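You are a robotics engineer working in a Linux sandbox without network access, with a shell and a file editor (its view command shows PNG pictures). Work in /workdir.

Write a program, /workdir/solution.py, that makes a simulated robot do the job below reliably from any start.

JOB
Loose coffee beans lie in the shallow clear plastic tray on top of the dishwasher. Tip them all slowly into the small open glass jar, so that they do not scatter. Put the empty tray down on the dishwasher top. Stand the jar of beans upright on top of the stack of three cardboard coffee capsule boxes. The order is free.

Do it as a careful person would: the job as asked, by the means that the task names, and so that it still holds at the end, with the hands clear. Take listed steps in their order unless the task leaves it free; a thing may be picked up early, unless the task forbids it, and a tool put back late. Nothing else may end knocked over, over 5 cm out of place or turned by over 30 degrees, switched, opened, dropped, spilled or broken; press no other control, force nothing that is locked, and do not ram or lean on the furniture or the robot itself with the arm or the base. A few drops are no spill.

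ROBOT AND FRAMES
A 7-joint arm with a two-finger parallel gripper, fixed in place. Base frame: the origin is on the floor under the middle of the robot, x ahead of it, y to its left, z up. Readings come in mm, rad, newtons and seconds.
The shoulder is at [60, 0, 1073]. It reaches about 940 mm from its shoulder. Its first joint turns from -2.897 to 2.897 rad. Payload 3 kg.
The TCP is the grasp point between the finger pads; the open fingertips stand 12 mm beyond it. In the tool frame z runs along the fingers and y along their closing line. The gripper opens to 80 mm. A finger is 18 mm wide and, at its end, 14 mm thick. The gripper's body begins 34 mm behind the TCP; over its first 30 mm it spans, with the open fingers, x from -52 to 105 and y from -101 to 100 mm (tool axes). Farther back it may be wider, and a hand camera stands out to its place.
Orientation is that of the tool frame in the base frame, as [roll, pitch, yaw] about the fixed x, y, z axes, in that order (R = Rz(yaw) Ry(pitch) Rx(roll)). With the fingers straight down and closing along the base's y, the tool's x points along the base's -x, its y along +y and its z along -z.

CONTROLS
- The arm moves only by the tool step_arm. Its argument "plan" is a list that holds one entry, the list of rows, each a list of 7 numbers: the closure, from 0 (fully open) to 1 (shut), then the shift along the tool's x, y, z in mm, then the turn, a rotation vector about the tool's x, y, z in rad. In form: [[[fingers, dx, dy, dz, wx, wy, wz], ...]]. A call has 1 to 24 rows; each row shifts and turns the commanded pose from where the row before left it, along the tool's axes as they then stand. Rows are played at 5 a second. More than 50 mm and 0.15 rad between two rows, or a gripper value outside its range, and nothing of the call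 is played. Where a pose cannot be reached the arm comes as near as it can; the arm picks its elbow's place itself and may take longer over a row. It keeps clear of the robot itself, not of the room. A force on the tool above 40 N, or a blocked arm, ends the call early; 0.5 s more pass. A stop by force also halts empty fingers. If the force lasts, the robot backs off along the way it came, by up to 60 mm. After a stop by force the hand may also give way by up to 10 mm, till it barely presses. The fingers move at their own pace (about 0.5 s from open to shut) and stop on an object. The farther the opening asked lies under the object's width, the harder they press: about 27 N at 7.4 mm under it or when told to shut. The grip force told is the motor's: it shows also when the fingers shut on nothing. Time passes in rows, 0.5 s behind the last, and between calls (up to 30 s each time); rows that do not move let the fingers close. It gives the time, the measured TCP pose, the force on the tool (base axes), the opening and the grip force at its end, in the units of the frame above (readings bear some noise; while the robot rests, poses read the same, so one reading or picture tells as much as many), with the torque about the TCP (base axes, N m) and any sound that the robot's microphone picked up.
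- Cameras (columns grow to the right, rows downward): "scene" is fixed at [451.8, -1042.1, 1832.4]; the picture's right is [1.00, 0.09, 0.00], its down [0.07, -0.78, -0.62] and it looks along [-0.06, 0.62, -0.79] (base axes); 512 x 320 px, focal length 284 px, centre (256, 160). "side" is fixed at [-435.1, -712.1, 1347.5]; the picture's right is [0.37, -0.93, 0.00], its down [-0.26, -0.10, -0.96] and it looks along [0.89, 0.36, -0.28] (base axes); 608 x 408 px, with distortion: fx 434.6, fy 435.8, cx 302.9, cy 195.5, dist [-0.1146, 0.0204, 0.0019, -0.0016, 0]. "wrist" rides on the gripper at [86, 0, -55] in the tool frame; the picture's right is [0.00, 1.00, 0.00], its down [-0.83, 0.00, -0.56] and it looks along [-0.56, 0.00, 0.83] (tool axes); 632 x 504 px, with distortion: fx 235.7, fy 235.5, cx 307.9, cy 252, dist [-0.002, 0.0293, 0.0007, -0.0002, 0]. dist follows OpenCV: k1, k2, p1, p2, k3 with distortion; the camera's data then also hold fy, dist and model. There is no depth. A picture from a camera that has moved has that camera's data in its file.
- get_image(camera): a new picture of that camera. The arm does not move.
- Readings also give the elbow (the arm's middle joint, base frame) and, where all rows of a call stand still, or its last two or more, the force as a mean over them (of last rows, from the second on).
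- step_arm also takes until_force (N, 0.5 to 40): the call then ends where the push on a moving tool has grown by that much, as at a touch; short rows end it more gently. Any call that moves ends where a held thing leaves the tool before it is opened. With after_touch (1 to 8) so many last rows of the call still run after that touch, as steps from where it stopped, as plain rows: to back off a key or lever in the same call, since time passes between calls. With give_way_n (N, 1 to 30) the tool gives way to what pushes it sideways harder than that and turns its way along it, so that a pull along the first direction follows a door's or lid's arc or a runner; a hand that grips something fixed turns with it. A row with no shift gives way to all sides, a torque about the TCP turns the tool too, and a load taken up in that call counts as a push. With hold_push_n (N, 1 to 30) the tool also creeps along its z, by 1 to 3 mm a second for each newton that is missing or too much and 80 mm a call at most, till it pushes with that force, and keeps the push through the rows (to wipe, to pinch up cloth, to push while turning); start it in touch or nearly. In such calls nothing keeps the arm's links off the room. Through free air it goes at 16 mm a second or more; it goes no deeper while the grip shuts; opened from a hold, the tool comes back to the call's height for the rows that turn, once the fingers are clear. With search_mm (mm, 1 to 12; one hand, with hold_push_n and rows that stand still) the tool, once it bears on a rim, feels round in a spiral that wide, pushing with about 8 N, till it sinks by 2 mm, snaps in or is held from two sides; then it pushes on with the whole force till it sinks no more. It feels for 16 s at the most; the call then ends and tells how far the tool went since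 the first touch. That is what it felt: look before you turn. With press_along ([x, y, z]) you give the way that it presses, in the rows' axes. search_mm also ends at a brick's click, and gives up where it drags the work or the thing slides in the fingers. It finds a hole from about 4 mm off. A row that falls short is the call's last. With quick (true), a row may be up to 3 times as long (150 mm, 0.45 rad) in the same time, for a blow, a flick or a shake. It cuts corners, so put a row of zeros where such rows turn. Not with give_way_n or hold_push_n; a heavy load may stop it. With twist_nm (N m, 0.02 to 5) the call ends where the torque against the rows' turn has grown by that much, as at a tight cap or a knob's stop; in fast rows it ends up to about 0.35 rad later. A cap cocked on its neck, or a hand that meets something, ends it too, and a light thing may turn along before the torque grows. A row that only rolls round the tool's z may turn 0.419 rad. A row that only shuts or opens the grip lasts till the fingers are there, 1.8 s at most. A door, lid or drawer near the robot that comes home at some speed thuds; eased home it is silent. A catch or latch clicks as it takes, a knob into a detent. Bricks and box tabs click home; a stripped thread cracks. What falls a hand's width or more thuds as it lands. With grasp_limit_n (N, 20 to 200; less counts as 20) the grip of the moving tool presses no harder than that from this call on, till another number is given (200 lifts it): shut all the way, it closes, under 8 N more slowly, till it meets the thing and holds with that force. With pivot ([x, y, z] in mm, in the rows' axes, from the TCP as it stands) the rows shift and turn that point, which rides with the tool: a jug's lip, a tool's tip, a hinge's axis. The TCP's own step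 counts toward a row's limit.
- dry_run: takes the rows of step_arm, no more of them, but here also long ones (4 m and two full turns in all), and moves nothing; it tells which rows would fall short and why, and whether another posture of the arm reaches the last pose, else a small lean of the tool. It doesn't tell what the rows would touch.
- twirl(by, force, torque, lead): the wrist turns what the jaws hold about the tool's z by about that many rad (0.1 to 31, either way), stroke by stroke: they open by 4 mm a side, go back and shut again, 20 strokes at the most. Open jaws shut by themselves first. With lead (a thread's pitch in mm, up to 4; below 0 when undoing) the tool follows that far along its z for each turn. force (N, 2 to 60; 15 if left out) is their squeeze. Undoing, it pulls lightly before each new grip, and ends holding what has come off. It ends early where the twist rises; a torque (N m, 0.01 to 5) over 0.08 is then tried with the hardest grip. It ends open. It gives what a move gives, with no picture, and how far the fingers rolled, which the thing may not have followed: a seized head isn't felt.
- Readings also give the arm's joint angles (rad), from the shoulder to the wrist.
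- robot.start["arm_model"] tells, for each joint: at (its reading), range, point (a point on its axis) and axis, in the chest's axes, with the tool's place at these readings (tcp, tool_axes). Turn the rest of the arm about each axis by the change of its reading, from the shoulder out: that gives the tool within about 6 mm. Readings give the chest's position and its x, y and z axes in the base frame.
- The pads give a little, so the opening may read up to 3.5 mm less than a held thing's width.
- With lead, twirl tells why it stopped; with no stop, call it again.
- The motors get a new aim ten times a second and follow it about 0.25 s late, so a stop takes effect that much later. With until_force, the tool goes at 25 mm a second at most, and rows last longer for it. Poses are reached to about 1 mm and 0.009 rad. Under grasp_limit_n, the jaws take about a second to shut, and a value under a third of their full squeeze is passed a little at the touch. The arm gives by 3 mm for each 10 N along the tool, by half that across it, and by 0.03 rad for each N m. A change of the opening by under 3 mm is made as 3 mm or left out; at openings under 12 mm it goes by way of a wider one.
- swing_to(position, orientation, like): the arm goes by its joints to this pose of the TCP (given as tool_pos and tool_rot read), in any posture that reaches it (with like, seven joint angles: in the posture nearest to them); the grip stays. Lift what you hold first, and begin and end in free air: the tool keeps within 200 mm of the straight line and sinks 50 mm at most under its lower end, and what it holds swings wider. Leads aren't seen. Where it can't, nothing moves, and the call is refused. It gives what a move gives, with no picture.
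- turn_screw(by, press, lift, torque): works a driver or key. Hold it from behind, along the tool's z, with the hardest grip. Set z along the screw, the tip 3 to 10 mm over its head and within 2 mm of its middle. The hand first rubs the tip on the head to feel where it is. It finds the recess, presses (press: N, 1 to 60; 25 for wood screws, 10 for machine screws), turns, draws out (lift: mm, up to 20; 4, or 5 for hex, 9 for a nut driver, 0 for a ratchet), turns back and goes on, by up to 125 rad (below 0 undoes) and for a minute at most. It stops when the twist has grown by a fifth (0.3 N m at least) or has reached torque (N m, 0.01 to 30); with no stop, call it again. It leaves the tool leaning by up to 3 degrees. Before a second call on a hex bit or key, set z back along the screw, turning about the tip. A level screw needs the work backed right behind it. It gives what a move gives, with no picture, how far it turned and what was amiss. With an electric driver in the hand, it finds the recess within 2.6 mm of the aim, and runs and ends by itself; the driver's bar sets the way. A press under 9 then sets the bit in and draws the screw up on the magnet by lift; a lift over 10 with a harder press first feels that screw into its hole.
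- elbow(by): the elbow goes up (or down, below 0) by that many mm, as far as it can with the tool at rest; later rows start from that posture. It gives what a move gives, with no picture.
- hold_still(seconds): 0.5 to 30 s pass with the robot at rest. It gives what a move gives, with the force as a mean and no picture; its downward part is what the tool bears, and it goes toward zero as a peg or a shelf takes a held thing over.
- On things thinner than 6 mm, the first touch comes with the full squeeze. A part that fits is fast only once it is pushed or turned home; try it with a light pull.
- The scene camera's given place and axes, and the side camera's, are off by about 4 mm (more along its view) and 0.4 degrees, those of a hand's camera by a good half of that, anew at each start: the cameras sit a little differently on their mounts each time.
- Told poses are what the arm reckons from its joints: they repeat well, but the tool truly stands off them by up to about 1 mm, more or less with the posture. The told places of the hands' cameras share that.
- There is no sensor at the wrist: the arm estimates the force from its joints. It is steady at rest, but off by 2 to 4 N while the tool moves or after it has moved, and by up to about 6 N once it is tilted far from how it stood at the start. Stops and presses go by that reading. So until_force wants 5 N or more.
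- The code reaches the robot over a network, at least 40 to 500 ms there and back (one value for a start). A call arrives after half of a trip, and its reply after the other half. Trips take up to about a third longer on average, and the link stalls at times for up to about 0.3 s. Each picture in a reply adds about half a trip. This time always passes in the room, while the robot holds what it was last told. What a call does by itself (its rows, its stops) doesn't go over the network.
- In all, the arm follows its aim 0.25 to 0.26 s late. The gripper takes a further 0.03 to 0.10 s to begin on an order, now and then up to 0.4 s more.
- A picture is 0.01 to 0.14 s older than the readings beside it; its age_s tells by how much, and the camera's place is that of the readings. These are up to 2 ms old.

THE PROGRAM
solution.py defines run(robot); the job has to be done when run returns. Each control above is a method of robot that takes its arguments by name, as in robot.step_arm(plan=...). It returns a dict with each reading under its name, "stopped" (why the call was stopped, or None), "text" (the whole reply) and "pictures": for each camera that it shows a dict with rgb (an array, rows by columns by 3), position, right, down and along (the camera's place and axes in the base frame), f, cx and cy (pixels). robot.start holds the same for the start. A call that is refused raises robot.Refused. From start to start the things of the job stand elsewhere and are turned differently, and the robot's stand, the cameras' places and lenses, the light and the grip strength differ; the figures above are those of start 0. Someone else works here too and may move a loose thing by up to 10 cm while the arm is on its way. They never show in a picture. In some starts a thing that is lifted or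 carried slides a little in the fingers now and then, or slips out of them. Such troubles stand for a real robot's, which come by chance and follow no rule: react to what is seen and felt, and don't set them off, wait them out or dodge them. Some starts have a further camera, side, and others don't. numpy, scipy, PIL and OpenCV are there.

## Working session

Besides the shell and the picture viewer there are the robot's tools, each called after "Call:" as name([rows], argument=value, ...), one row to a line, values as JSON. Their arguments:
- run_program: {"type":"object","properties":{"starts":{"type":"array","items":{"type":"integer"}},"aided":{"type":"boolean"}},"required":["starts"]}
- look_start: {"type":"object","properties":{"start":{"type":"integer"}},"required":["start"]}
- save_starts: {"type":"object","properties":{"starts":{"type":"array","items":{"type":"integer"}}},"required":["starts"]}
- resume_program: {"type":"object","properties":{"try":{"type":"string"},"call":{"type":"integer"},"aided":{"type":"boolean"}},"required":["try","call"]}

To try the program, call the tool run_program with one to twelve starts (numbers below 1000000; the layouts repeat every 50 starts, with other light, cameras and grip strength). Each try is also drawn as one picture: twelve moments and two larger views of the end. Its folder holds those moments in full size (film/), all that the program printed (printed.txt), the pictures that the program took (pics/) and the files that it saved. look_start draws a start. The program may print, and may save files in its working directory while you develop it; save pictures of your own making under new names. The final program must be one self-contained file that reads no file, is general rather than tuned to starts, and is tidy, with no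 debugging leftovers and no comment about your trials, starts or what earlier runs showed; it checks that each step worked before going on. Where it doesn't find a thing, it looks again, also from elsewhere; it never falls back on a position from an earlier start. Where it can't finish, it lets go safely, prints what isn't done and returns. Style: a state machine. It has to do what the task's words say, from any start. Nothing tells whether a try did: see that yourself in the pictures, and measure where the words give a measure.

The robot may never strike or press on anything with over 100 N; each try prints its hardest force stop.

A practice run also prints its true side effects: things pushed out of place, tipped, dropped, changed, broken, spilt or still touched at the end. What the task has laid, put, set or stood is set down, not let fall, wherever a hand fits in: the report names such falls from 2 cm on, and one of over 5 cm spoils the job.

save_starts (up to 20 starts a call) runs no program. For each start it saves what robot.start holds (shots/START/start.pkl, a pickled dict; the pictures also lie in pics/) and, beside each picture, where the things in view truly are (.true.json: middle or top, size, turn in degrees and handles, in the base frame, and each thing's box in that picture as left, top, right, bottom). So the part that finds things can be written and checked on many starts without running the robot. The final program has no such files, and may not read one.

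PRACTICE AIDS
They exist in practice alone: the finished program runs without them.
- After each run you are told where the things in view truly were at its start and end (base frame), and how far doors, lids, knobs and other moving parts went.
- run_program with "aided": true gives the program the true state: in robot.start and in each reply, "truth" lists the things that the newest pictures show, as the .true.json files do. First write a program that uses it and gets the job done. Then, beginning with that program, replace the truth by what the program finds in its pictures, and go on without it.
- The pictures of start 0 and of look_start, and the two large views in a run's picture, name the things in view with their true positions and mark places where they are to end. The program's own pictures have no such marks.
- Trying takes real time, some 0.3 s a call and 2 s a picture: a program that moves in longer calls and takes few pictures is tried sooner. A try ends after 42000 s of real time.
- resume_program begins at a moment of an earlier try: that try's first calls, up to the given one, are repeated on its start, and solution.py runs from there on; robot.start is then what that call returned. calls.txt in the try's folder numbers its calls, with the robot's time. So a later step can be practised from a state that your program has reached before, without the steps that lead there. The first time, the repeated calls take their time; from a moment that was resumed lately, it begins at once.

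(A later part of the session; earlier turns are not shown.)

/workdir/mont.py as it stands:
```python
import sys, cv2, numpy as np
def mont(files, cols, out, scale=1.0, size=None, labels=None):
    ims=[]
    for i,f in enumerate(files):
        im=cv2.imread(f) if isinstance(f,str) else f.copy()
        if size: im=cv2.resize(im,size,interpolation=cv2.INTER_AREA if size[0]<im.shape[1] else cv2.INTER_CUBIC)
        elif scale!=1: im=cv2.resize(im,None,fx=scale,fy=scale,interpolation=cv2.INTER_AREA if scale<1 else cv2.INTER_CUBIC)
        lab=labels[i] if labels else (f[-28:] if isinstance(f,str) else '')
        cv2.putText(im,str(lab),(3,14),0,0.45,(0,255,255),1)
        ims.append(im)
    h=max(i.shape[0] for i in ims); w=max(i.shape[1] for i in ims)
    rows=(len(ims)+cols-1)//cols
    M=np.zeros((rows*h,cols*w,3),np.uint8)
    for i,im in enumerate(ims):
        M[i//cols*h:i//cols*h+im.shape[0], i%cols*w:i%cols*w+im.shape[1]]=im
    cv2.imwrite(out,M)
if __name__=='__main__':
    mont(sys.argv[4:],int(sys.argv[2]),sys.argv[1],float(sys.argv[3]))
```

View /workdir/v/a.png

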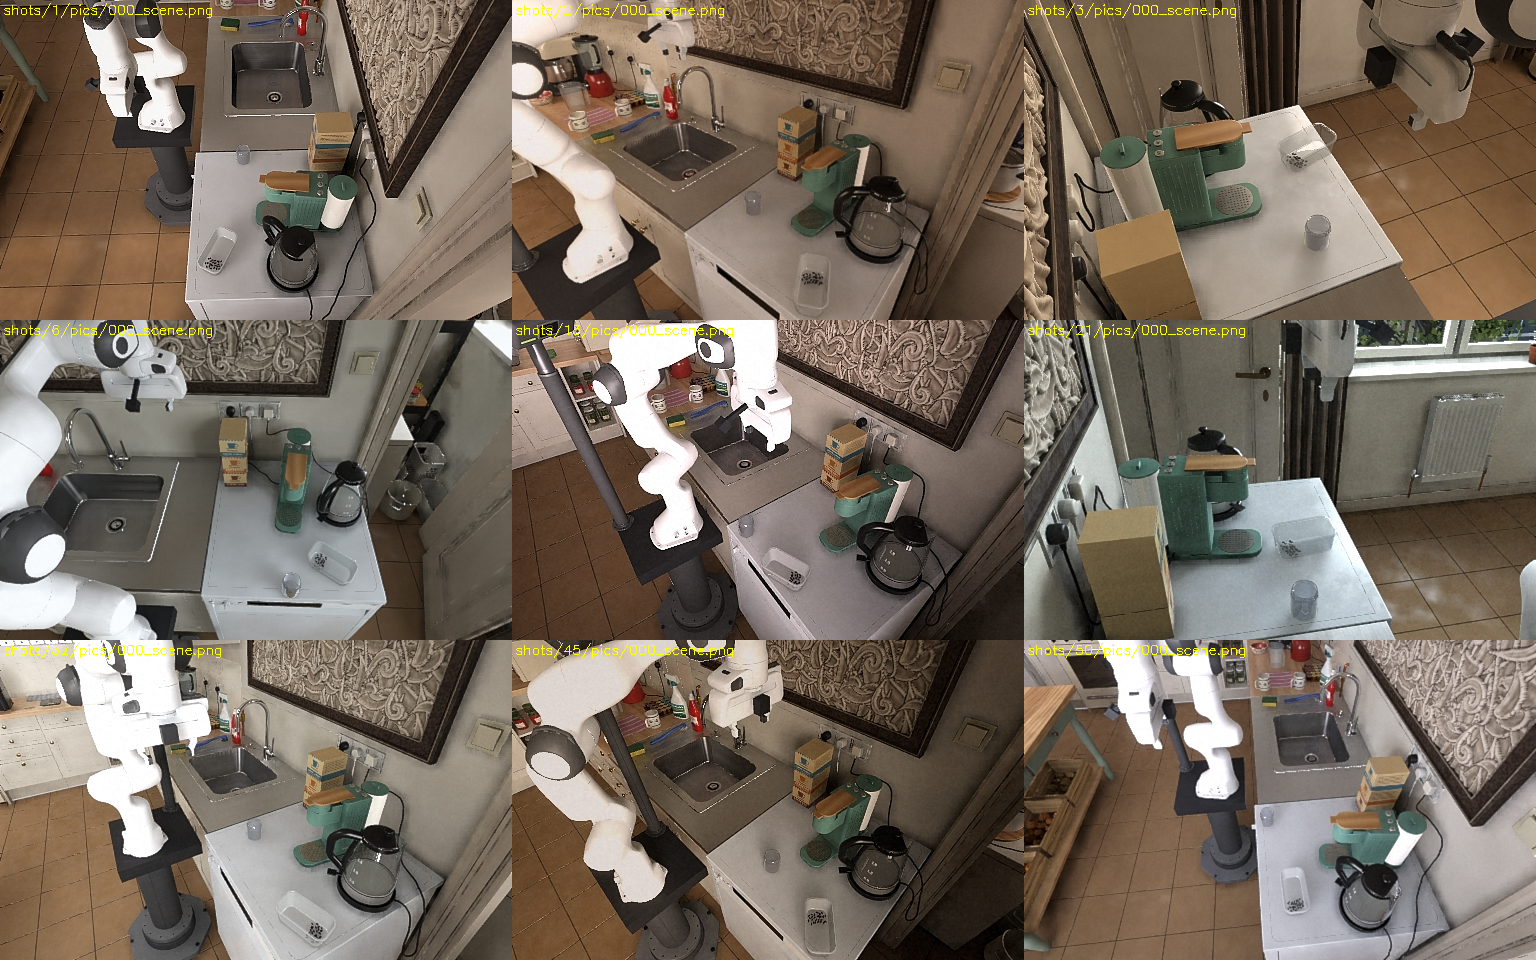

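View /workdir/v/b.png

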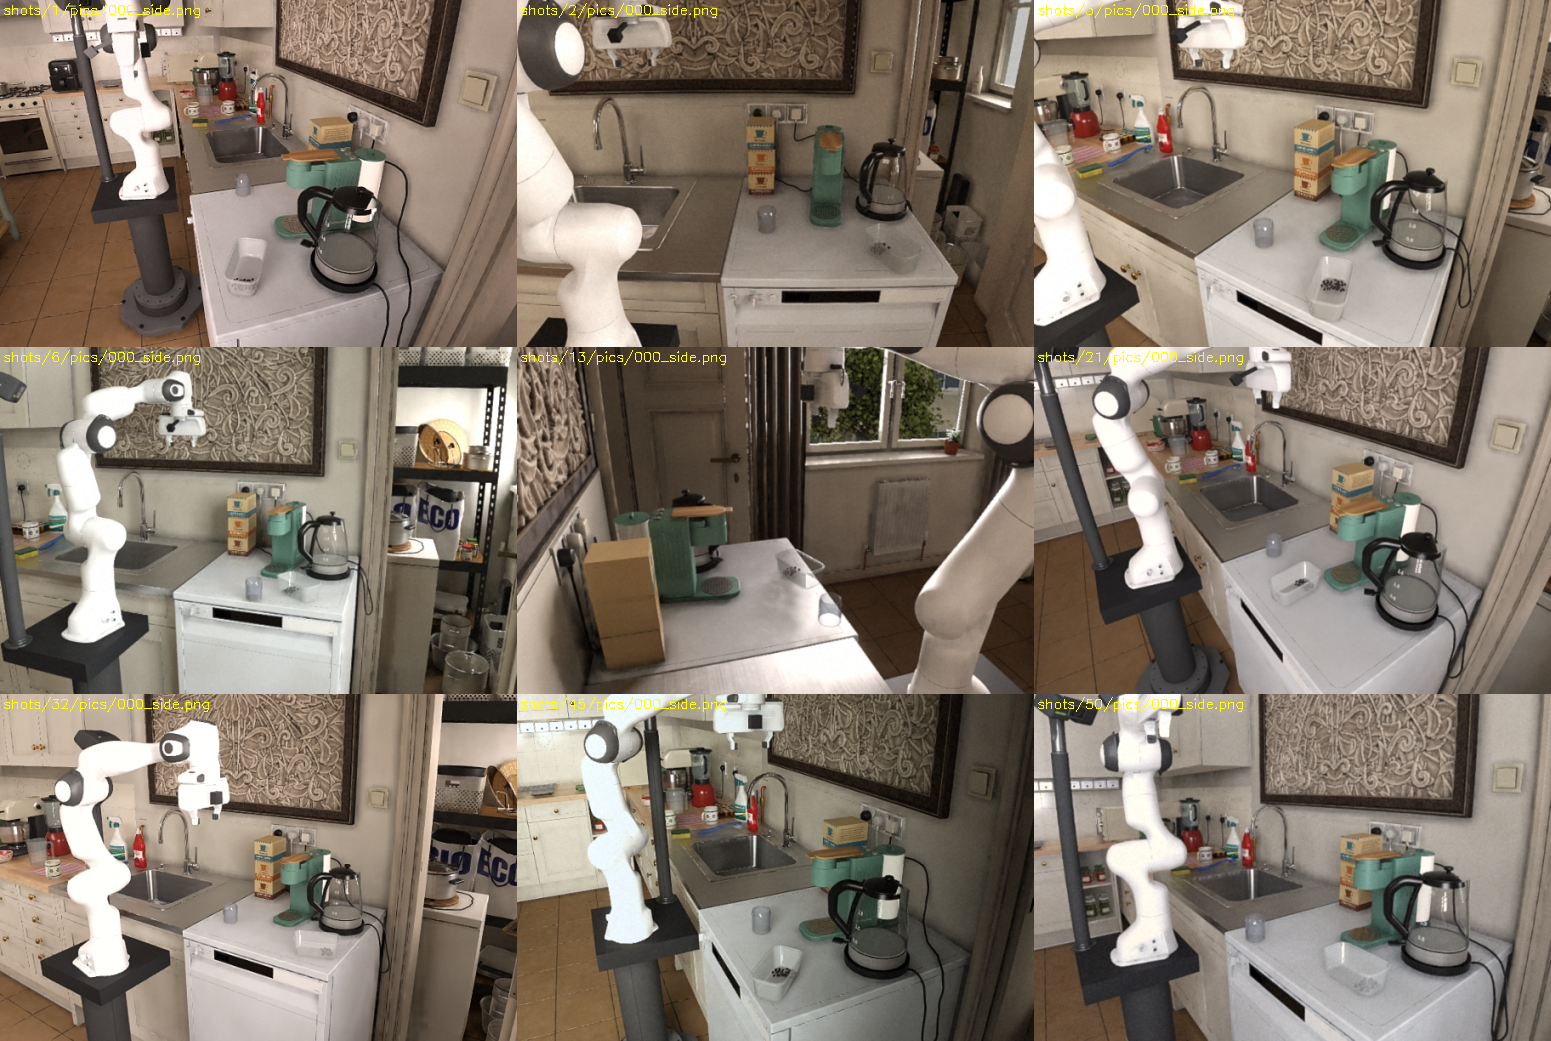

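```bash
cd /workdir; cat > lib0.py <<'E'
import numpy as np, pickle
from scipy.spatial.transform import Rotation as Rot
def rotm(rpy): return Rot.from_euler('xyz',rpy).as_matrix()
def rpy(R): return Rot.from_matrix(R).as_euler('xyz')
def down(yaw, lean=0.0):
    # fingers down; the camera looks toward heading yaw
    return Rot.from_euler('z',yaw).as_matrix()@Rot.from_euler('y',lean).as_matrix()@np.diag([-1.,1,-1])
class Arm:
    def __init__(s,robot):
        s.r=robot; s.last=robot.start; s.grip=0.0; s.log=[]
        s.p=np.array(s.last['tool_pos']); s.R=rotm(s.last['tool_rot'])
    def sync(s):
        s.p=np.array(s.last['tool_pos']); s.R=rotm(s.last['tool_rot'])
    def rows(s,poses,grip):
        out=[];p,R=s.p,s.R
        for q,Q in poses:
            out.append([grip]+list(R.T@(q-p))+list(Rot.from_matrix(R.T@Q).as_rotvec())); p,R=q,Q
        return out
    def play(s,poses,grip=None,**kw):
        if grip is not None: s.grip=grip
        for i in range(0,len(poses),24):
            ch=poses[i:i+24]
            s.last=s.r.step_arm(plan=[[[float(v) for v in r] for r in s.rows(ch,s.grip)]],**kw)
            s.p,s.R=ch[-1]
            if s.last['stopped']:
                print('stopped',s.last['stopped']); s.sync(); break
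        return s.last
    def go(s,p,R=None,step=40,turn=0.12,grip=None,**kw):
        R=s.R if R is None else R; p=np.array(p,float)
        w=Rot.from_matrix(s.R.T@R).as_rotvec()
        n=max(1,int(np.ceil(max(np.linalg.norm(p-s.p)/step,np.linalg.norm(w)/turn))))
        return s.play([(s.p+(p-s.p)*k/n, s.R@Rot.from_rotvec(w*k/n).as_matrix()) for k in range(1,n+1)],grip,**kw)
    def shot(s,name,cam='wrist'):
        r=s.r.get_image(camera=cam); pic=r['pictures'][cam]
        s.log.append(dict(name=name,cam=cam,pic=pic,truth=r.get('truth'),tool_pos=r.get('tool_pos'),tool_rot=r.get('tool_rot')))
        return pic
    def save(s): pickle.dump(s.log,open('log.pkl','wb'))
E
cat lib0.py > solution.py; cat >> solution.py <<'E'
def run(robot):
    a=Arm(robot)
    print(robot.start['truth'])
    T={t['name']:t for t in (robot.start['truth']['things'] if isinstance(robot.start['truth'],dict) else robot.start['truth'])}
    tray=np.array(T['food box']['centre']); jar=np.array(T['yoghurt jar']['centre'])
    cam=np.array([86,0,-55.])
    def look(target,dist,yaw,lean,name):
        R=down(yaw,lean); al=R@np.array([-0.56,0,0.83])
        p=target-al*dist-R@cam
        r=a.go(p,R); print(name,p.round(),r['tool_pos'],r['joint angles'],list(r.keys()),list(r.get('pictures',{})))
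        a.shot(name)
    look(np.array([335,-540,850.]),450,-0.5,0.3,'over')
    print(a.last['text'])
    look(tray,250,-0.8,0.55,'tray1')
    look(tray,190,-0.8,0.55,'tray2')
    look(tray,190,-1.57,0.55,'tray3')
    look(tray,200,-1.57,0.0,'tray4')
    look(tray,220,0,0.0,'tray5')
    look(jar,250,0,0.0,'jar1')
    look(jar,190,0,0.0,'jar2')
    look(jar,180,-0.8,0.55,'jar3')
    a.go([400,-340,1300],down(0,0)); a.shot('stack')
    a.go([600,-340,1300],down(0,0.3)); a.shot('stack2')
    a.save()
E
```

```text
(no output)
```

Call:
run_program(starts=[0], aided=true)

```text
start 0: the program ran to its end; ended at 30 s after 22 calls; force stops 0; side effects: none; picture: runs/004_start0/film.png
truly, at the start (base frame, mm): food box middle [335.0, -673.0, 880.0], turned 91.0 degrees; yoghurt jar middle [266.0, -340.0, 885.0], turned -112.0 degrees; dishwasher top top [335.0, -540.0, 850.0], turned -90.0 degrees; sealed box of medium roast capsules middle [738.0, -317.0, 1072.0], turned -90.0 degrees
truly, at the end (base frame, mm): food box middle [335.0, -673.0, 880.0], turned 91.0 degrees; yoghurt jar middle [266.0, -340.0, 885.0], turned -112.0 degrees; dishwasher top top [335.0, -540.0, 850.0], turned -90.0 degrees; sealed box of medium roast capsules middle [738.0, -317.0, 1072.0], turned -90.0 degrees
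truly, parts that move: capsule lid turns from 0 (shut) to 85 (open) degrees: -0 at the start, -0 to -0 on the way, -0 at the end; kettle lid turns from 0 (shut) to 82 (open) degrees: -0 at the start, -0 to -0 on the way, -0 at the end; coffee machine espresso button slides from 0 (shut) to 3 (open) mm: -0 at the start, -0 to -0 on the way, -0 at the end; coffee machine lungo button slides from 0 (shut) to 3 (open) mm: -0 at the start, -0 to -0 on the way, -0 at the end; coffee machine power button slides from 0 (shut) to 3 (open) mm: -0 at the start, -0 to -0 on the way, -0 at the end; kettle switch turns from 0 (shut) to 14 (open) degrees: 0 at the start, 0 to 0 on the way, 0 at the end; dishwasher start button slides from 0 (shut) to 3 (open) mm: -0 at the start, -0 to -0 on the way, -0 at the end; dishwasher programme dial turns from 0 (shut) to 120 (open) degrees: 0 at the start, 0 to 0 on the way, 0 at the end
s allow a turn about the tool's z of", 'chest position', 'chest axes', 'truth', 'pictures'] []
tray2 [ 360. -699.  978.] [332.0, -623.2, 1046.6] [-1.199, 0.848, 0.204, 0.824, -0.312, 1.899, -0.394] ['stopped', 'text', 'time_s', 'tool_pos', 'tool_rot', 'contact_force', 'torque', 'finger_gap', 'grip_force', 'joint angles', 'elbow', "joints allow a turn about the tool's z of", 'chest position', 'chest axes', 'truth', 'pictures'] []
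tray3 [ 335. -709.  978.] [322.4, -627.6, 1045.0] [-1.211, 1.049, 0.175, 0.454, -0.175, 2.1, -0.15] ['stopped', 'text', 'time_s', 'tool_pos', 'tool_rot', 'contact_force', 'torque', 'finger_gap', 'grip_force', 'joint angles', 'elbow', 'out of reach, approached as far as the arm can', "joints allow a turn about the tool's z of", 'chest position', 'chest axes', 'truth', 'pictures'] []
tray4 [ 335. -647.  991.] [288.2, -573.7, 1051.6] [-1.442, 0.187, 0.25, 1.909, 0.017, 0.967, -0.202] ['stopped', 'text', 'time_s', 'tool_pos', 'tool_rot', 'contact_force', 'torque', 'finger_gap', 'grip_force', 'joint angles', 'elbow', "joints allow a turn about the tool's z of", 'chest position', 'chest axes', 'truth', 'pictures'] []
tray5 [ 298. -673. 1008.] [268.5, -615.3, 1069.3] [-1.609, 0.283, 0.389, 1.745, -0.047, 1.049, -1.787] ['stopped', 'text', 'time_s', 'tool_pos', 'tool_rot', 'contact_force', 'torque', 'finger_gap', 'grip_force', 'joint angles', 'elbow', "joints allow a turn about the tool's z of", 'chest position', 'chest axes', 'truth', 'pictures'] []
jar1 [ 212. -340. 1038.] [17.1, -378.1, 1063.5] [-1.831, -0.539, 0.101, 2.63, 0.182, 1.011, -2.405] ['stopped', 'text', 'time_s', 'tool_pos', 'tool_rot', 'contact_force', 'torque', 'finger_gap', 'grip_force', 'joint angles', 'elbow', "joints allow a turn about the tool's z of", 'chest position', 'chest axes', 'truth', 'pictures'] []
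jar2 [ 246. -340.  988.] [50.4, -363.3, 1015.5] [-1.768, -0.538, 0.141, 2.761, 0.215, 0.873, -2.347] ['stopped', 'text', 'time_s', 'tool_pos', 'tool_rot', 'contact_force', 'torque', 'finger_gap', 'grip_force', 'joint angles', 'elbow', "joints allow a turn about the tool's z of", 'chest position', 'chest axes', 'truth', 'pictures'] []
jar3 [ 292. -366.  973.] [103.8, -361.6, 1006.1] [-2.094, -0.52, 0.813, 2.637, -0.068, 1.045, -1.096] ['stopped', 'text', 'time_s', 'tool_pos', 'tool_rot', 'contact_force', 'torque', 'finger_gap', 'grip_force', 'joint angles', 'elbow', "joints allow a turn about the tool's z of", 'chest position', 'chest axes', 'truth', 'pictures'] []
```

```bash
cd /workdir; ls runs runs/004_start0 runs/004_start0/pics; cut -c1-420 runs/004_start0/printed.txt | head -40; cut -c1-300 runs/004_start0/calls.txt
```

```text
runs:
004_start0

runs/004_start0:
calls.txt
film
film.png
log.pkl
pics
printed.txt
solution.py

runs/004_start0/pics:
000_scene.json
000_scene.png
000_side.json
000_side.png
000_wrist.json
000_wrist.png
002_wrist.json
002_wrist.png
005_wrist.json
005_wrist.png
007_wrist.json
007_wrist.png
009_wrist.json
009_wrist.png
012_wrist.json
012_wrist.png
014_wrist.json
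014_wrist.png
017_wrist.json
017_wrist.png
019_wrist.json
019_wrist.png
021_wrist.json
021_wrist.png
024_wrist.json
024_wrist.png
027_wrist.json
027_wrist.png
[{'name': 'food box', 'centre': [335.0, -673.0, 880.0], 'size': [162.0, 90.0, 61.0], 'yaw': 91.0, 'tilt': 0, 'foot_top_z': [850.0, 911.0]}, {'name': 'yoghurt jar', 'centre': [266.0, -340.0, 885.0], 'size': [60.0, 60.0, 70.0], 'yaw': -112.0, 'tilt': 0, 'foot_top_z': [850.0, 920.0]}, {'name': 'dishwasher top', 'top': [335.0, -540.0, 850.0], 'size': [520.0, 200.0], 'yaw': -90.0}, {'name': 'sealed box of medium roast cap
over [ 278. -509. 1203.] [278.8, -508.7, 1202.7] [-1.309, 0.152, 0.234, 1.508, -0.197, 1.738, -0.581] ['stopped', 'text', 'time_s', 'tool_pos', 'tool_rot', 'contact_force', 'torque', 'finger_gap', 'grip_force', 'joint angles', 'elbow', "joints allow a turn about the tool's z of", 'chest position', 'chest axes', 'truth', 'pictures'] []
time_s: 2.5
tool_pos: [278.8, -508.7, 1202.7]
tool_rot: [3.14, -0.3, 2.641]
contact_force: [2.0, -1.9, 0.3]
torque: [0.02, 0.18, -0.06]
finger_gap: 80.2
grip_force: 0.0
joint angles: [-1.309, 0.152, 0.234, 1.508, -0.197, 1.738, -0.581]
elbow: [110.8, -117.9, 1373.0]
joints allow a turn about the tool's z of: [2.618, -2.967]
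chest position: [-0.0, 0.1, 1073.2]
chest axes: [[1.0, 0.0, 0.0], [0.0, 1.0, 0.0], [0.0, 0.0, 1.0]]
tray1 [ 358. -697. 1038.] [325.1, -618.8, 1105.9] [-1.145, 0.993, 0.18, 0.401, -0.346, 2.159, -0.475] ['stopped', 'text', 'time_s', 'tool_pos', 'tool_rot', 'contact_force', 'torque', 'finger_gap', 'grip_force', 'joint angles', 'elbow', 'out of reach, approached as far as the arm can', "joints allow a turn about the tool's z of", 'chest position', 'chest axes', 'truth', 'pictures'] []
tray2 [ 360. -699.  978.] [332.0, -623.2, 1046.6] [-1.199, 0.848, 0.204, 0.824, -0.312, 1.899, -0.394] ['stopped', 'text', 'time_s', 'tool_pos', 'tool_rot', 'contact_force', 'torque', 'finger_gap', 'grip_force', 'joint angles', 'elbow', "joints allow a turn about the tool's z of", 'chest position', 'chest axes', 'truth', 'pictures'] []
tray3 [ 335. -709.  978.] [322.4, -627.6, 1045.0] [-1.211, 1.049, 0.175, 0.454, -0.175, 2.1, -0.15] ['stopped', 'text', 'time_s', 'tool_pos', 'tool_rot', 'contact_force', 'torque', 'finger_gap', 'grip_force', 'joint angles', 'elbow', 'out of reach, approached as far as the arm can', "joints allow a turn about the tool's z of", 'chest position', 'chest axes', 'truth', 'pictures'] []
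tray4 [ 335. -647.  991.] [288.2, -573.7, 1051.6] [-1.442, 0.187, 0.25, 1.909, 0.017, 0.967, -0.202] ['stopped', 'text', 'time_s', 'tool_pos', 'tool_rot', 'contact_force', 'torque', 'finger_gap', 'grip_force', 'joint angles', 'elbow', "joints allow a turn about the tool's z of", 'chest position', 'chest axes', 'truth', 'pictures'] []
tray5 [ 298. -673. 1008.] [268.5, -615.3, 1069.3] [-1.609, 0.283, 0.389, 1.745, -0.047, 1.049, -1.787] ['stopped', 'text', 'time_s', 'tool_pos', 'tool_rot', 'contact_force', 'torque', 'finger_gap', 'grip_force', 'joint angles', 'elbow', "joints allow a turn about the tool's z of", 'chest position', 'chest axes', 'truth', 'pictures'] []
jar1 [ 212. -340. 1038.] [17.1, -378.1, 1063.5] [-1.831, -0.539, 0.101, 2.63, 0.182, 1.011, -2.405] ['stopped', 'text', 'time_s', 'tool_pos', 'tool_rot', 'contact_force', 'torque', 'finger_gap', 'grip_force', 'joint angles', 'elbow', "joints allow a turn about the tool's z of", 'chest position', 'chest axes', 'truth', 'pictures'] []
jar2 [ 246. -340.  988.] [50.4, -363.3, 1015.5] [-1.768, -0.538, 0.141, 2.761, 0.215, 0.873, -2.347] ['stopped', 'text', 'time_s', 'tool_pos', 'tool_rot', 'contact_force', 'torque', 'finger_gap', 'grip_force', 'joint angles', 'elbow', "joints allow a turn about the tool's z of", 'chest position', 'chest axes', 'truth', 'pictures'] []
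jar3 [ 292. -366.  973.] [103.8, -361.6, 1006.1] [-2.094, -0.52, 0.813, 2.637, -0.068, 1.045, -1.096] ['stopped', 'text', 'time_s', 'tool_pos', 'tool_rot', 'contact_force', 'torque', 'finger_gap', 'grip_force', 'joint angles', 'elbow', "joints allow a turn about the tool's z of", 'chest position', 'chest axes', 'truth', 'pictures'] []
1 2.5 s step_arm
2 2.8 s get_image
3 5.1 s step_arm
4 5.4 s get_image
5 6.9 s step_arm
6 7.2 s get_image
7 9.0 s step_arm
8 9.3 s get_image
9 11.6 s step_arm
10 11.9 s get_image
11 15.7 s step_arm
12 15.9 s get_image
13 18.7 s step_arm
14 19.0 s get_image
15 20.4 s step_arm
16 20.7 s get_image
17 23.4 s step_arm
18 23.7 s get_image
19 26.5 s step_arm
20 26.9 s get_image
21 29.0 s step_arm
22 29.3 s get_image
```

```bash
cd /workdir; python3 mont.py v/a.png 2 1.2 runs/004_start0/pics/{002,007,012,014}_wrist.png; python3 mont.py v/b.png 2 1.2 runs/004_start0/pics/{019,021,024,027}_wrist.png
```

```text
(no output)
```

View /workdir/v/a.png

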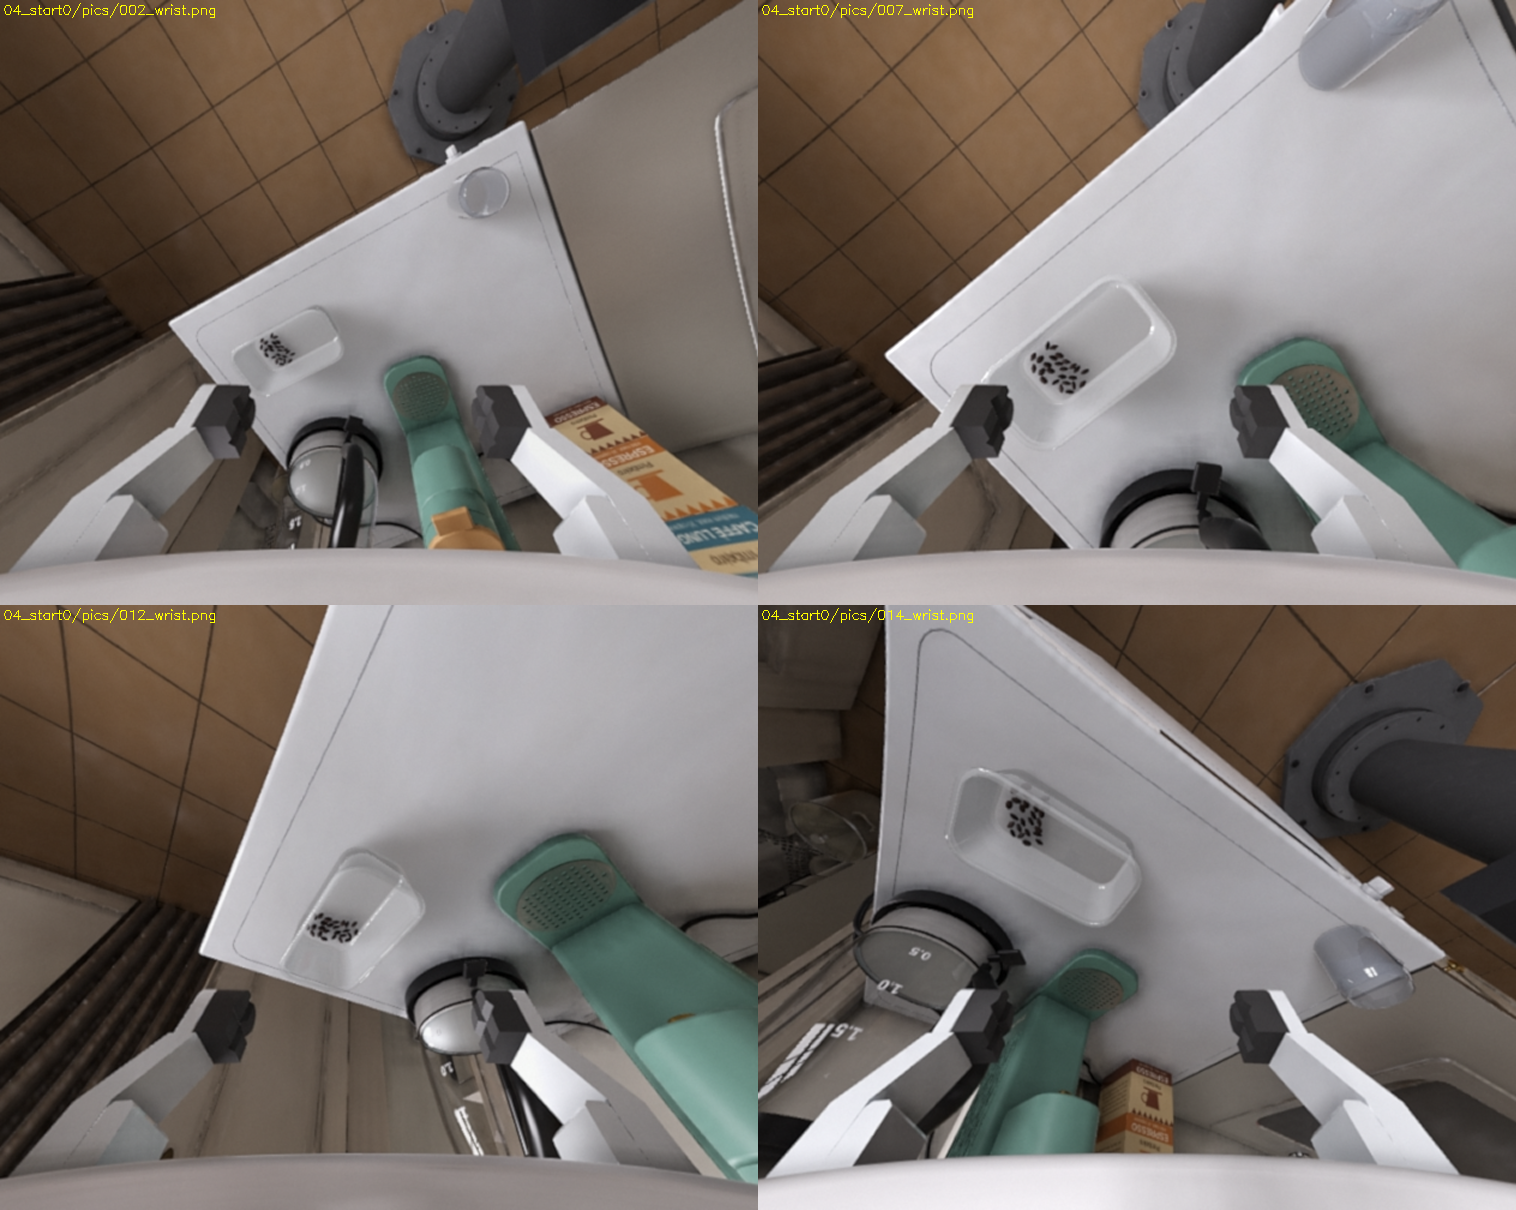

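```bash
cd /workdir
cat > lib0.py <<'E'
import numpy as np, pickle
from scipy.spatial.transform import Rotation as Rot
def rotm(rpy): return Rot.from_euler('xyz',rpy).as_matrix()
def rpy(R): return Rot.from_matrix(R).as_euler('xyz')
def rz(a): return Rot.from_euler('z',a).as_matrix()
def ry(a): return Rot.from_euler('y',a).as_matrix()
def rx(a): return Rot.from_euler('x',a).as_matrix()
def hand(yaw, pitch=0.0, roll=0.0):
    # tool +x (camera side) toward heading yaw; pitch>0: fingers point toward the heading
    return rz(yaw)@rx(roll)@ry(-pitch)@np.diag([1.,-1,-1])
CAM=np.array([86,0,-55.]); ALONG=np.array([-0.562,0,0.827])
class Arm:
    def __init__(s,robot):
        s.r=robot; s.last=robot.start; s.grip=0.0; s.log=[]; s.sync()
    def sync(s):
        s.p=np.array(s.last['tool_pos']); s.R=rotm(s.last['tool_rot'])
    def rows(s,poses,grip):
        out=[];p,R=s.p,s.R
        for q,Q in poses:
            out.append([float(v) for v in [grip]+list(R.T@(q-p))+list(Rot.from_matrix(R.T@Q).as_rotvec())]); p,R=q,Q
        return out
    def play(s,poses,grip=None,**kw):
        if grip is not None: s.grip=grip
        for i in range(0,len(poses),24):
            ch=poses[i:i+24]
            s.last=s.r.step_arm(plan=[s.rows(ch,s.grip)],**kw); s.sync()
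            if s.last['stopped']:
                print('stopped',s.last['stopped']); break
            if np.linalg.norm(s.p-ch[-1][0])>5: print('short',(s.p-ch[-1][0]).round(1)); break
        return s.last
    def go(s,p,R=None,step=40,turn=0.12,grip=None,**kw):
        R=s.R if R is None else R; p=np.array(p,float)
        w=Rot.from_matrix(s.R.T@R).as_rotvec()
        n=max(1,int(np.ceil(max(np.linalg.norm(p-s.p)/step,np.linalg.norm(w)/turn))))
        return s.play([(s.p+(p-s.p)*k/n, s.R@Rot.from_rotvec(w*k/n).as_matrix()) for k in range(1,n+1)],grip,**kw)
    def swing(s,p,R,like=None):
        kw={} if like is None else dict(like=[float(v) for v in like])
        s.last=s.r.swing_to(position=[float(v) for v in p],orientation=[float(v) for v in rpy(R)],**kw); s.sync(); return s.last
    def shot(s,name,cam='wrist'):
        r=s.r.get_image(camera=cam); pic=r['pictures'][cam]
        s.log.append(dict(name=name,cam=cam,pic=pic,truth=r.get('truth'),tool_pos=s.p.copy(),tool_R=s.R.copy(),q=s.last['joint angles'],gap=s.last['finger_gap']))
        return pic
    def save(s): pickle.dump(s.log,open('log.pkl','wb'))
E
cat lib0.py > solution.py; cat >> solution.py <<'E'
def run(robot):
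    a=Arm(robot)
    T={t['name']:t for t in robot.start['truth']}
    tray=np.array(T['food box']['centre']); jar=np.array(T['yoghurt jar']['centre'])
    def look(target,dist,yaw,pitch,name,roll=0):
        R=hand(yaw,pitch,roll)
        p=target-R@ALONG*dist-R@CAM
        r=a.go(p,R); print(name,p.round(),r['tool_pos'],r['joint angles'])
        a.shot(name)
    a.go([300,-400,1300],hand(-2.4,0.3))
    r=robot.dry_run(plan=[[[0,0,0,100,0,0,0],[0,700,0,0,0,0,0],[0,0,0,0,0,0,2.5]]]); print(r)
    r=robot.dry_run(plan=[[[0,0,0,100,0,0,0]]]); print(r)
    look(np.array([335,-540,850.]),500,-1.57,0.6,'over')
    a.shot('hand','side'); a.shot('hand','scene')
    look(tray,250,-1.57,0.6,'tray1')
    look(tray,165,-1.57,0.6,'tray2')
    a.shot('hand','side'); a.shot('hand','scene')
    look(tray,180,-1.57,0.0,'tray3')
    look(tray,190,-1.57,0.6,'tray4',0.6)
    look(tray,200,-3.14,0.0,'tray5')
    look(tray,200,-3.14,-0.4,'tray6')
    a.shot('hand','side'); a.shot('hand','scene')
    look(jar,300,-2.4,0.0,'jar0')
    look(jar,250,-1.57,0.6,'jar1')
    look(jar,170,-1.57,0.6,'jar2')
    look(jar,180,-1.57,0.0,'jar3')
    look(jar,180,-1.57,-0.4,'jar4')
    a.go([400,-340,1300],hand(-1,0.3)); a.shot('stack')
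    a.go([680,-340,1260],hand(-0.4,0.7)); a.shot('stack2')
    a.shot('hand','side'); a.shot('hand','scene')
    a.save()
E
```

```text
(no output)
```

Call:
run_program(starts=[29], aided=true)

```text
start 29: the program ran to its end; ended at 33 s after 39 calls; force stops 0; side effects: none; picture: runs/005_start29/film.png
truly, at the start (base frame, mm): food box middle [286.0, -561.0, 880.0], turned 67.0 degrees; yoghurt jar middle [310.0, -376.0, 885.0], turned -144.0 degrees; dishwasher top top [335.0, -540.0, 850.0], turned -90.0 degrees; sealed box of medium roast capsules middle [738.0, -317.0, 1072.0], turned -90.0 degrees
truly, at the end (base frame, mm): food box middle [286.0, -561.0, 880.0], turned 67.0 degrees; yoghurt jar middle [310.0, -376.0, 885.0], turned -144.0 degrees; dishwasher top top [335.0, -540.0, 850.0], turned -90.0 degrees; sealed box of medium roast capsules middle [738.0, -317.0, 1072.0], turned -90.0 degrees; dishwasher plug middle [845.0, -374.0, 1121.0], turned -90.0 degrees; coffee machine plug middle [845.0, -299.0, 1121.0], turned -90.0 degrees; kettle plug middle [845.0, -448.0, 1121.0], turned -90.0 degrees; coffee machine power button middle [665.0, -526.0, 1098.0], slid to -0.0 (shut 0.0, open 3.0); coffee machine espresso button middle [661.0, -556.0, 1098.0], slid to -0.0 (shut 0.0, open 3.0); sealed box of mild roast capsules middle [738.0, -319.0, 983.0], turned -89.0 degrees; water tank lid middle [734.0, -566.0, 1093.0], turned -90.0 degrees; capsule lid middle [550.0, -542.0, 1099.0], turned to -0.0 degrees (shut 0.0, open 85.0); coffee machine lungo button middle [657.0, -587.0, 1098.0], slid to -0.0 (shut 0.0, open 3.0); dishwasher cord middle [839.0, -382.0, 944.0]; coffee machine cord middle [794.0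, -366.0, 913.0]; sealed box of dark roast capsules middle [738.0, -317.0, 894.0], turned -89.0 degrees
truly, parts that move: capsule lid turns from 0 (shut) to 85 (open) degrees: -0 at the start, -0 to -0 on the way, -0 at the end; coffee machine power button slides from 0 (shut) to 3 (open) mm: -0 at the start, -0 to -0 on the way, -0 at the end; coffee machine espresso button slides from 0 (shut) to 3 (open) mm: -0 at the start, -0 to -0 on the way, -0 at the end; coffee machine lungo button slides from 0 (shut) to 3 (open) mm: -0 at the start, -0 to -0 on the way, -0 at the end; kettle lid turns from 0 (shut) to 82 (open) degrees: -0 at the start, -0 to -0 on the way, -0 at the end; kettle switch turns from 0 (shut) to 14 (open) degrees: 0 at the start, 0 to 0 on the way, 0 at the end; dishwasher start button slides from 0 (shut) to 3 (open) mm: -0 at the start, -0 to -0 on the way, -0 at the end; dishwasher programme dial turns from 0 (shut) to 120 (open) degrees: 0 at the start, 0 to 0 on the way, 0 at the end
'pictures': {}}
{'stopped': None, 'text': 'every row is in reach', 'every row is in reach': '', 'truth': [{'name': 'food box', 'centre': [286.0, -561.0, 880.0], 'size': [162.0, 90.0, 61.0], 'yaw': 67.0, 'tilt': 0, 'foot_top_z': [850.0, 911.0]}, {'name': 'yoghurt jar', 'centre': [310.0, -376.0, 885.0], 'size': [60.0, 60.0, 70.0], 'yaw': -144.0, 'tilt': 0, 'foot_top_z': [850.0, 920.0]}, {'name': 'dishwasher top', 'top': [335.0, -540.0, 850.0], 'size': [520.0, 200.0], 'yaw': -90.0}, {'name': 'sealed box of medium roast capsules', 'centre': [738.0, -317.0, 1072.0], 'size': [94.0, 125.0, 89.0], 'yaw': -90.0, 'tilt': 0, 'foot_top_z': [1028.0, 1117.0]}, {'name': 'capsule lid', 'centre': [550.0, -542.0, 1099.0], 'handles': [[475.0, -532.0, 1100.0]], 'moves': 'turns',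 'axis': [0.13, 0.99, 0.0], 'pivot': [625.0, -552.0, 1100.0], 'now': -0.0, 'shut_open': [0.0, 85.0]}, {'name': 'coffee machine power button', 'centre': [665.0, -526.0, 1098.0], 'handles': [[665.0, -526.0, 1100.0]], 'moves': 'slides', 'axis': [0.0, 0.0, -1.0], 'now': -0.0, 'shut_open': [0.0, 3.0]}, {'name': 'coffee machine espresso button', 'centre': [661.0, -556.0, 1098.0], 'handles': [[661.0, -556.0, 1100.0]], 'moves': 'slides', 'axis': [0.0, 0.0, -1.0], 'now': -0.0, 'shut_open': [0.0, 3.0]}], 'pictures': {}}
over [ 335. -499. 1256.] [335.3, -499.1, 1256.2] [-1.204, -0.26, 0.185, 2.065, -0.342, 0.838, -2.423]
tray1 [ 286. -520. 1036.] [284.6, -519.9, 1035.7] [-1.299, -0.056, 0.11, 2.405, -0.764, 0.307, -2.08]
tray2 [ 286. -521.  951.] [286.0, -520.5, 951.3] [-1.29, 0.134, 0.056, 2.363, -1.196, 0.206, -1.674]
tray3 [ 286. -576.  974.] [286.0, -575.9, 973.3] [-1.581, 0.339, 0.414, 1.911, -0.164, 0.925, -2.663]
tray4 [ 232. -521.  959.] [232.9, -521.5, 959.7] [-2.623, 0.656, 1.489, 2.552, 0.754, -0.389, -3.639]
tray5 [ 260. -561.  990.] [258.8, -561.0, 990.1] [-1.314, 0.227, 0.089, 1.991, -0.026, 0.927, -1.215]
tray6 [ 219. -561.  971.] [218.9, -561.1, 972.7] [-1.501, 0.199, 0.127, 2.115, 0.527, 0.812, -1.74]
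jar0 [ 249. -432. 1078.] [248.2, -432.1, 1077.7] [-1.429, -0.236, 0.257, 2.304, 0.065, 1.075, -1.957]
jar1 [ 310. -335. 1041.] [310.1, -334.7, 1041.3] [-1.321, -0.59, 0.48, 2.845, -0.337, 0.384, -2.133]
jar2 [ 310. -336.  961.] [310.9, -336.1, 960.5] [-1.717, -0.447, 0.843, 2.889, -0.548, 0.103, -1.887]
jar3 [ 310. -391.  979.] [309.4, -391.4, 978.7] [-1.248, -0.12, 0.244, 2.466, 0.044, 0.796, -2.611]
jar4 [ 310. -427.  966.] [309.5, -426.3, 966.4] [-1.278, 0.175, 0.182, 2.093, 0.15, 1.241, -2.738]
```

```bash
cd /workdir; head -1 runs/005_start29/printed.txt | cut -c1-700; python3 - <<'E'
import pickle, cv2
from mont import mont
L=pickle.load(open('runs/005_start29/log.pkl','rb'))
W=[l for l in L if l['cam']=='wrist']
B=lambda l: l['pic']['rgb'][...,::-1].copy()
d={l['name']:l for l in W}
mont([B(d[n])[40:420,100:520] for n in ['tray2','tray3','tray4','tray6']],2,'v/a.png',1.8,labels=['tray2','tray3','tray4','tray6'])
mont([B(d[n])[100:380,160:460] for n in ['jar1','jar2','jar3','jar4']]+[cv2.resize(B(d[n]),(351,280),interpolation=cv2.INTER_AREA) for n in ['over','stack2']],3,'v/b.png',1.5,labels=['jar1','jar2','jar3','jar4','over','stack2'])
mont([B(l) for l in L if l['cam']=='side'],2,'v/c.png',1.2)
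E
```

```text
{'stopped': None, 'text': 'would fall short: row 2, 3 (row 2: the arm is stretched; short by 269.0 mm and 0.0 rad; no clear posture reaches the last pose from here)', 'would fall short': 'row 2, 3 (row 2: the arm is stretched; short by 269.0 mm and 0.0 rad; no clear posture reaches the last pose from here)', 'truth': [{'name': 'food box', 'centre': [286.0, -561.0, 880.0], 'size': [162.0, 90.0, 61.0], 'yaw': 67.0, 'tilt': 0, 'foot_top_z': [850.0, 911.0]}, {'name': 'yoghurt jar', 'centre': [310.0, -376.0, 885.0], 'size': [60.0, 60.0, 70.0], 'yaw': -144.0, 'tilt': 0, 'foot_top_z': [850.0, 920.0]}, {'name': 'dishwasher top', 'top': [335.0, -540.0, 850.0], 'size': [520.0, 200.0], 'yaw': -90.0}, {
```

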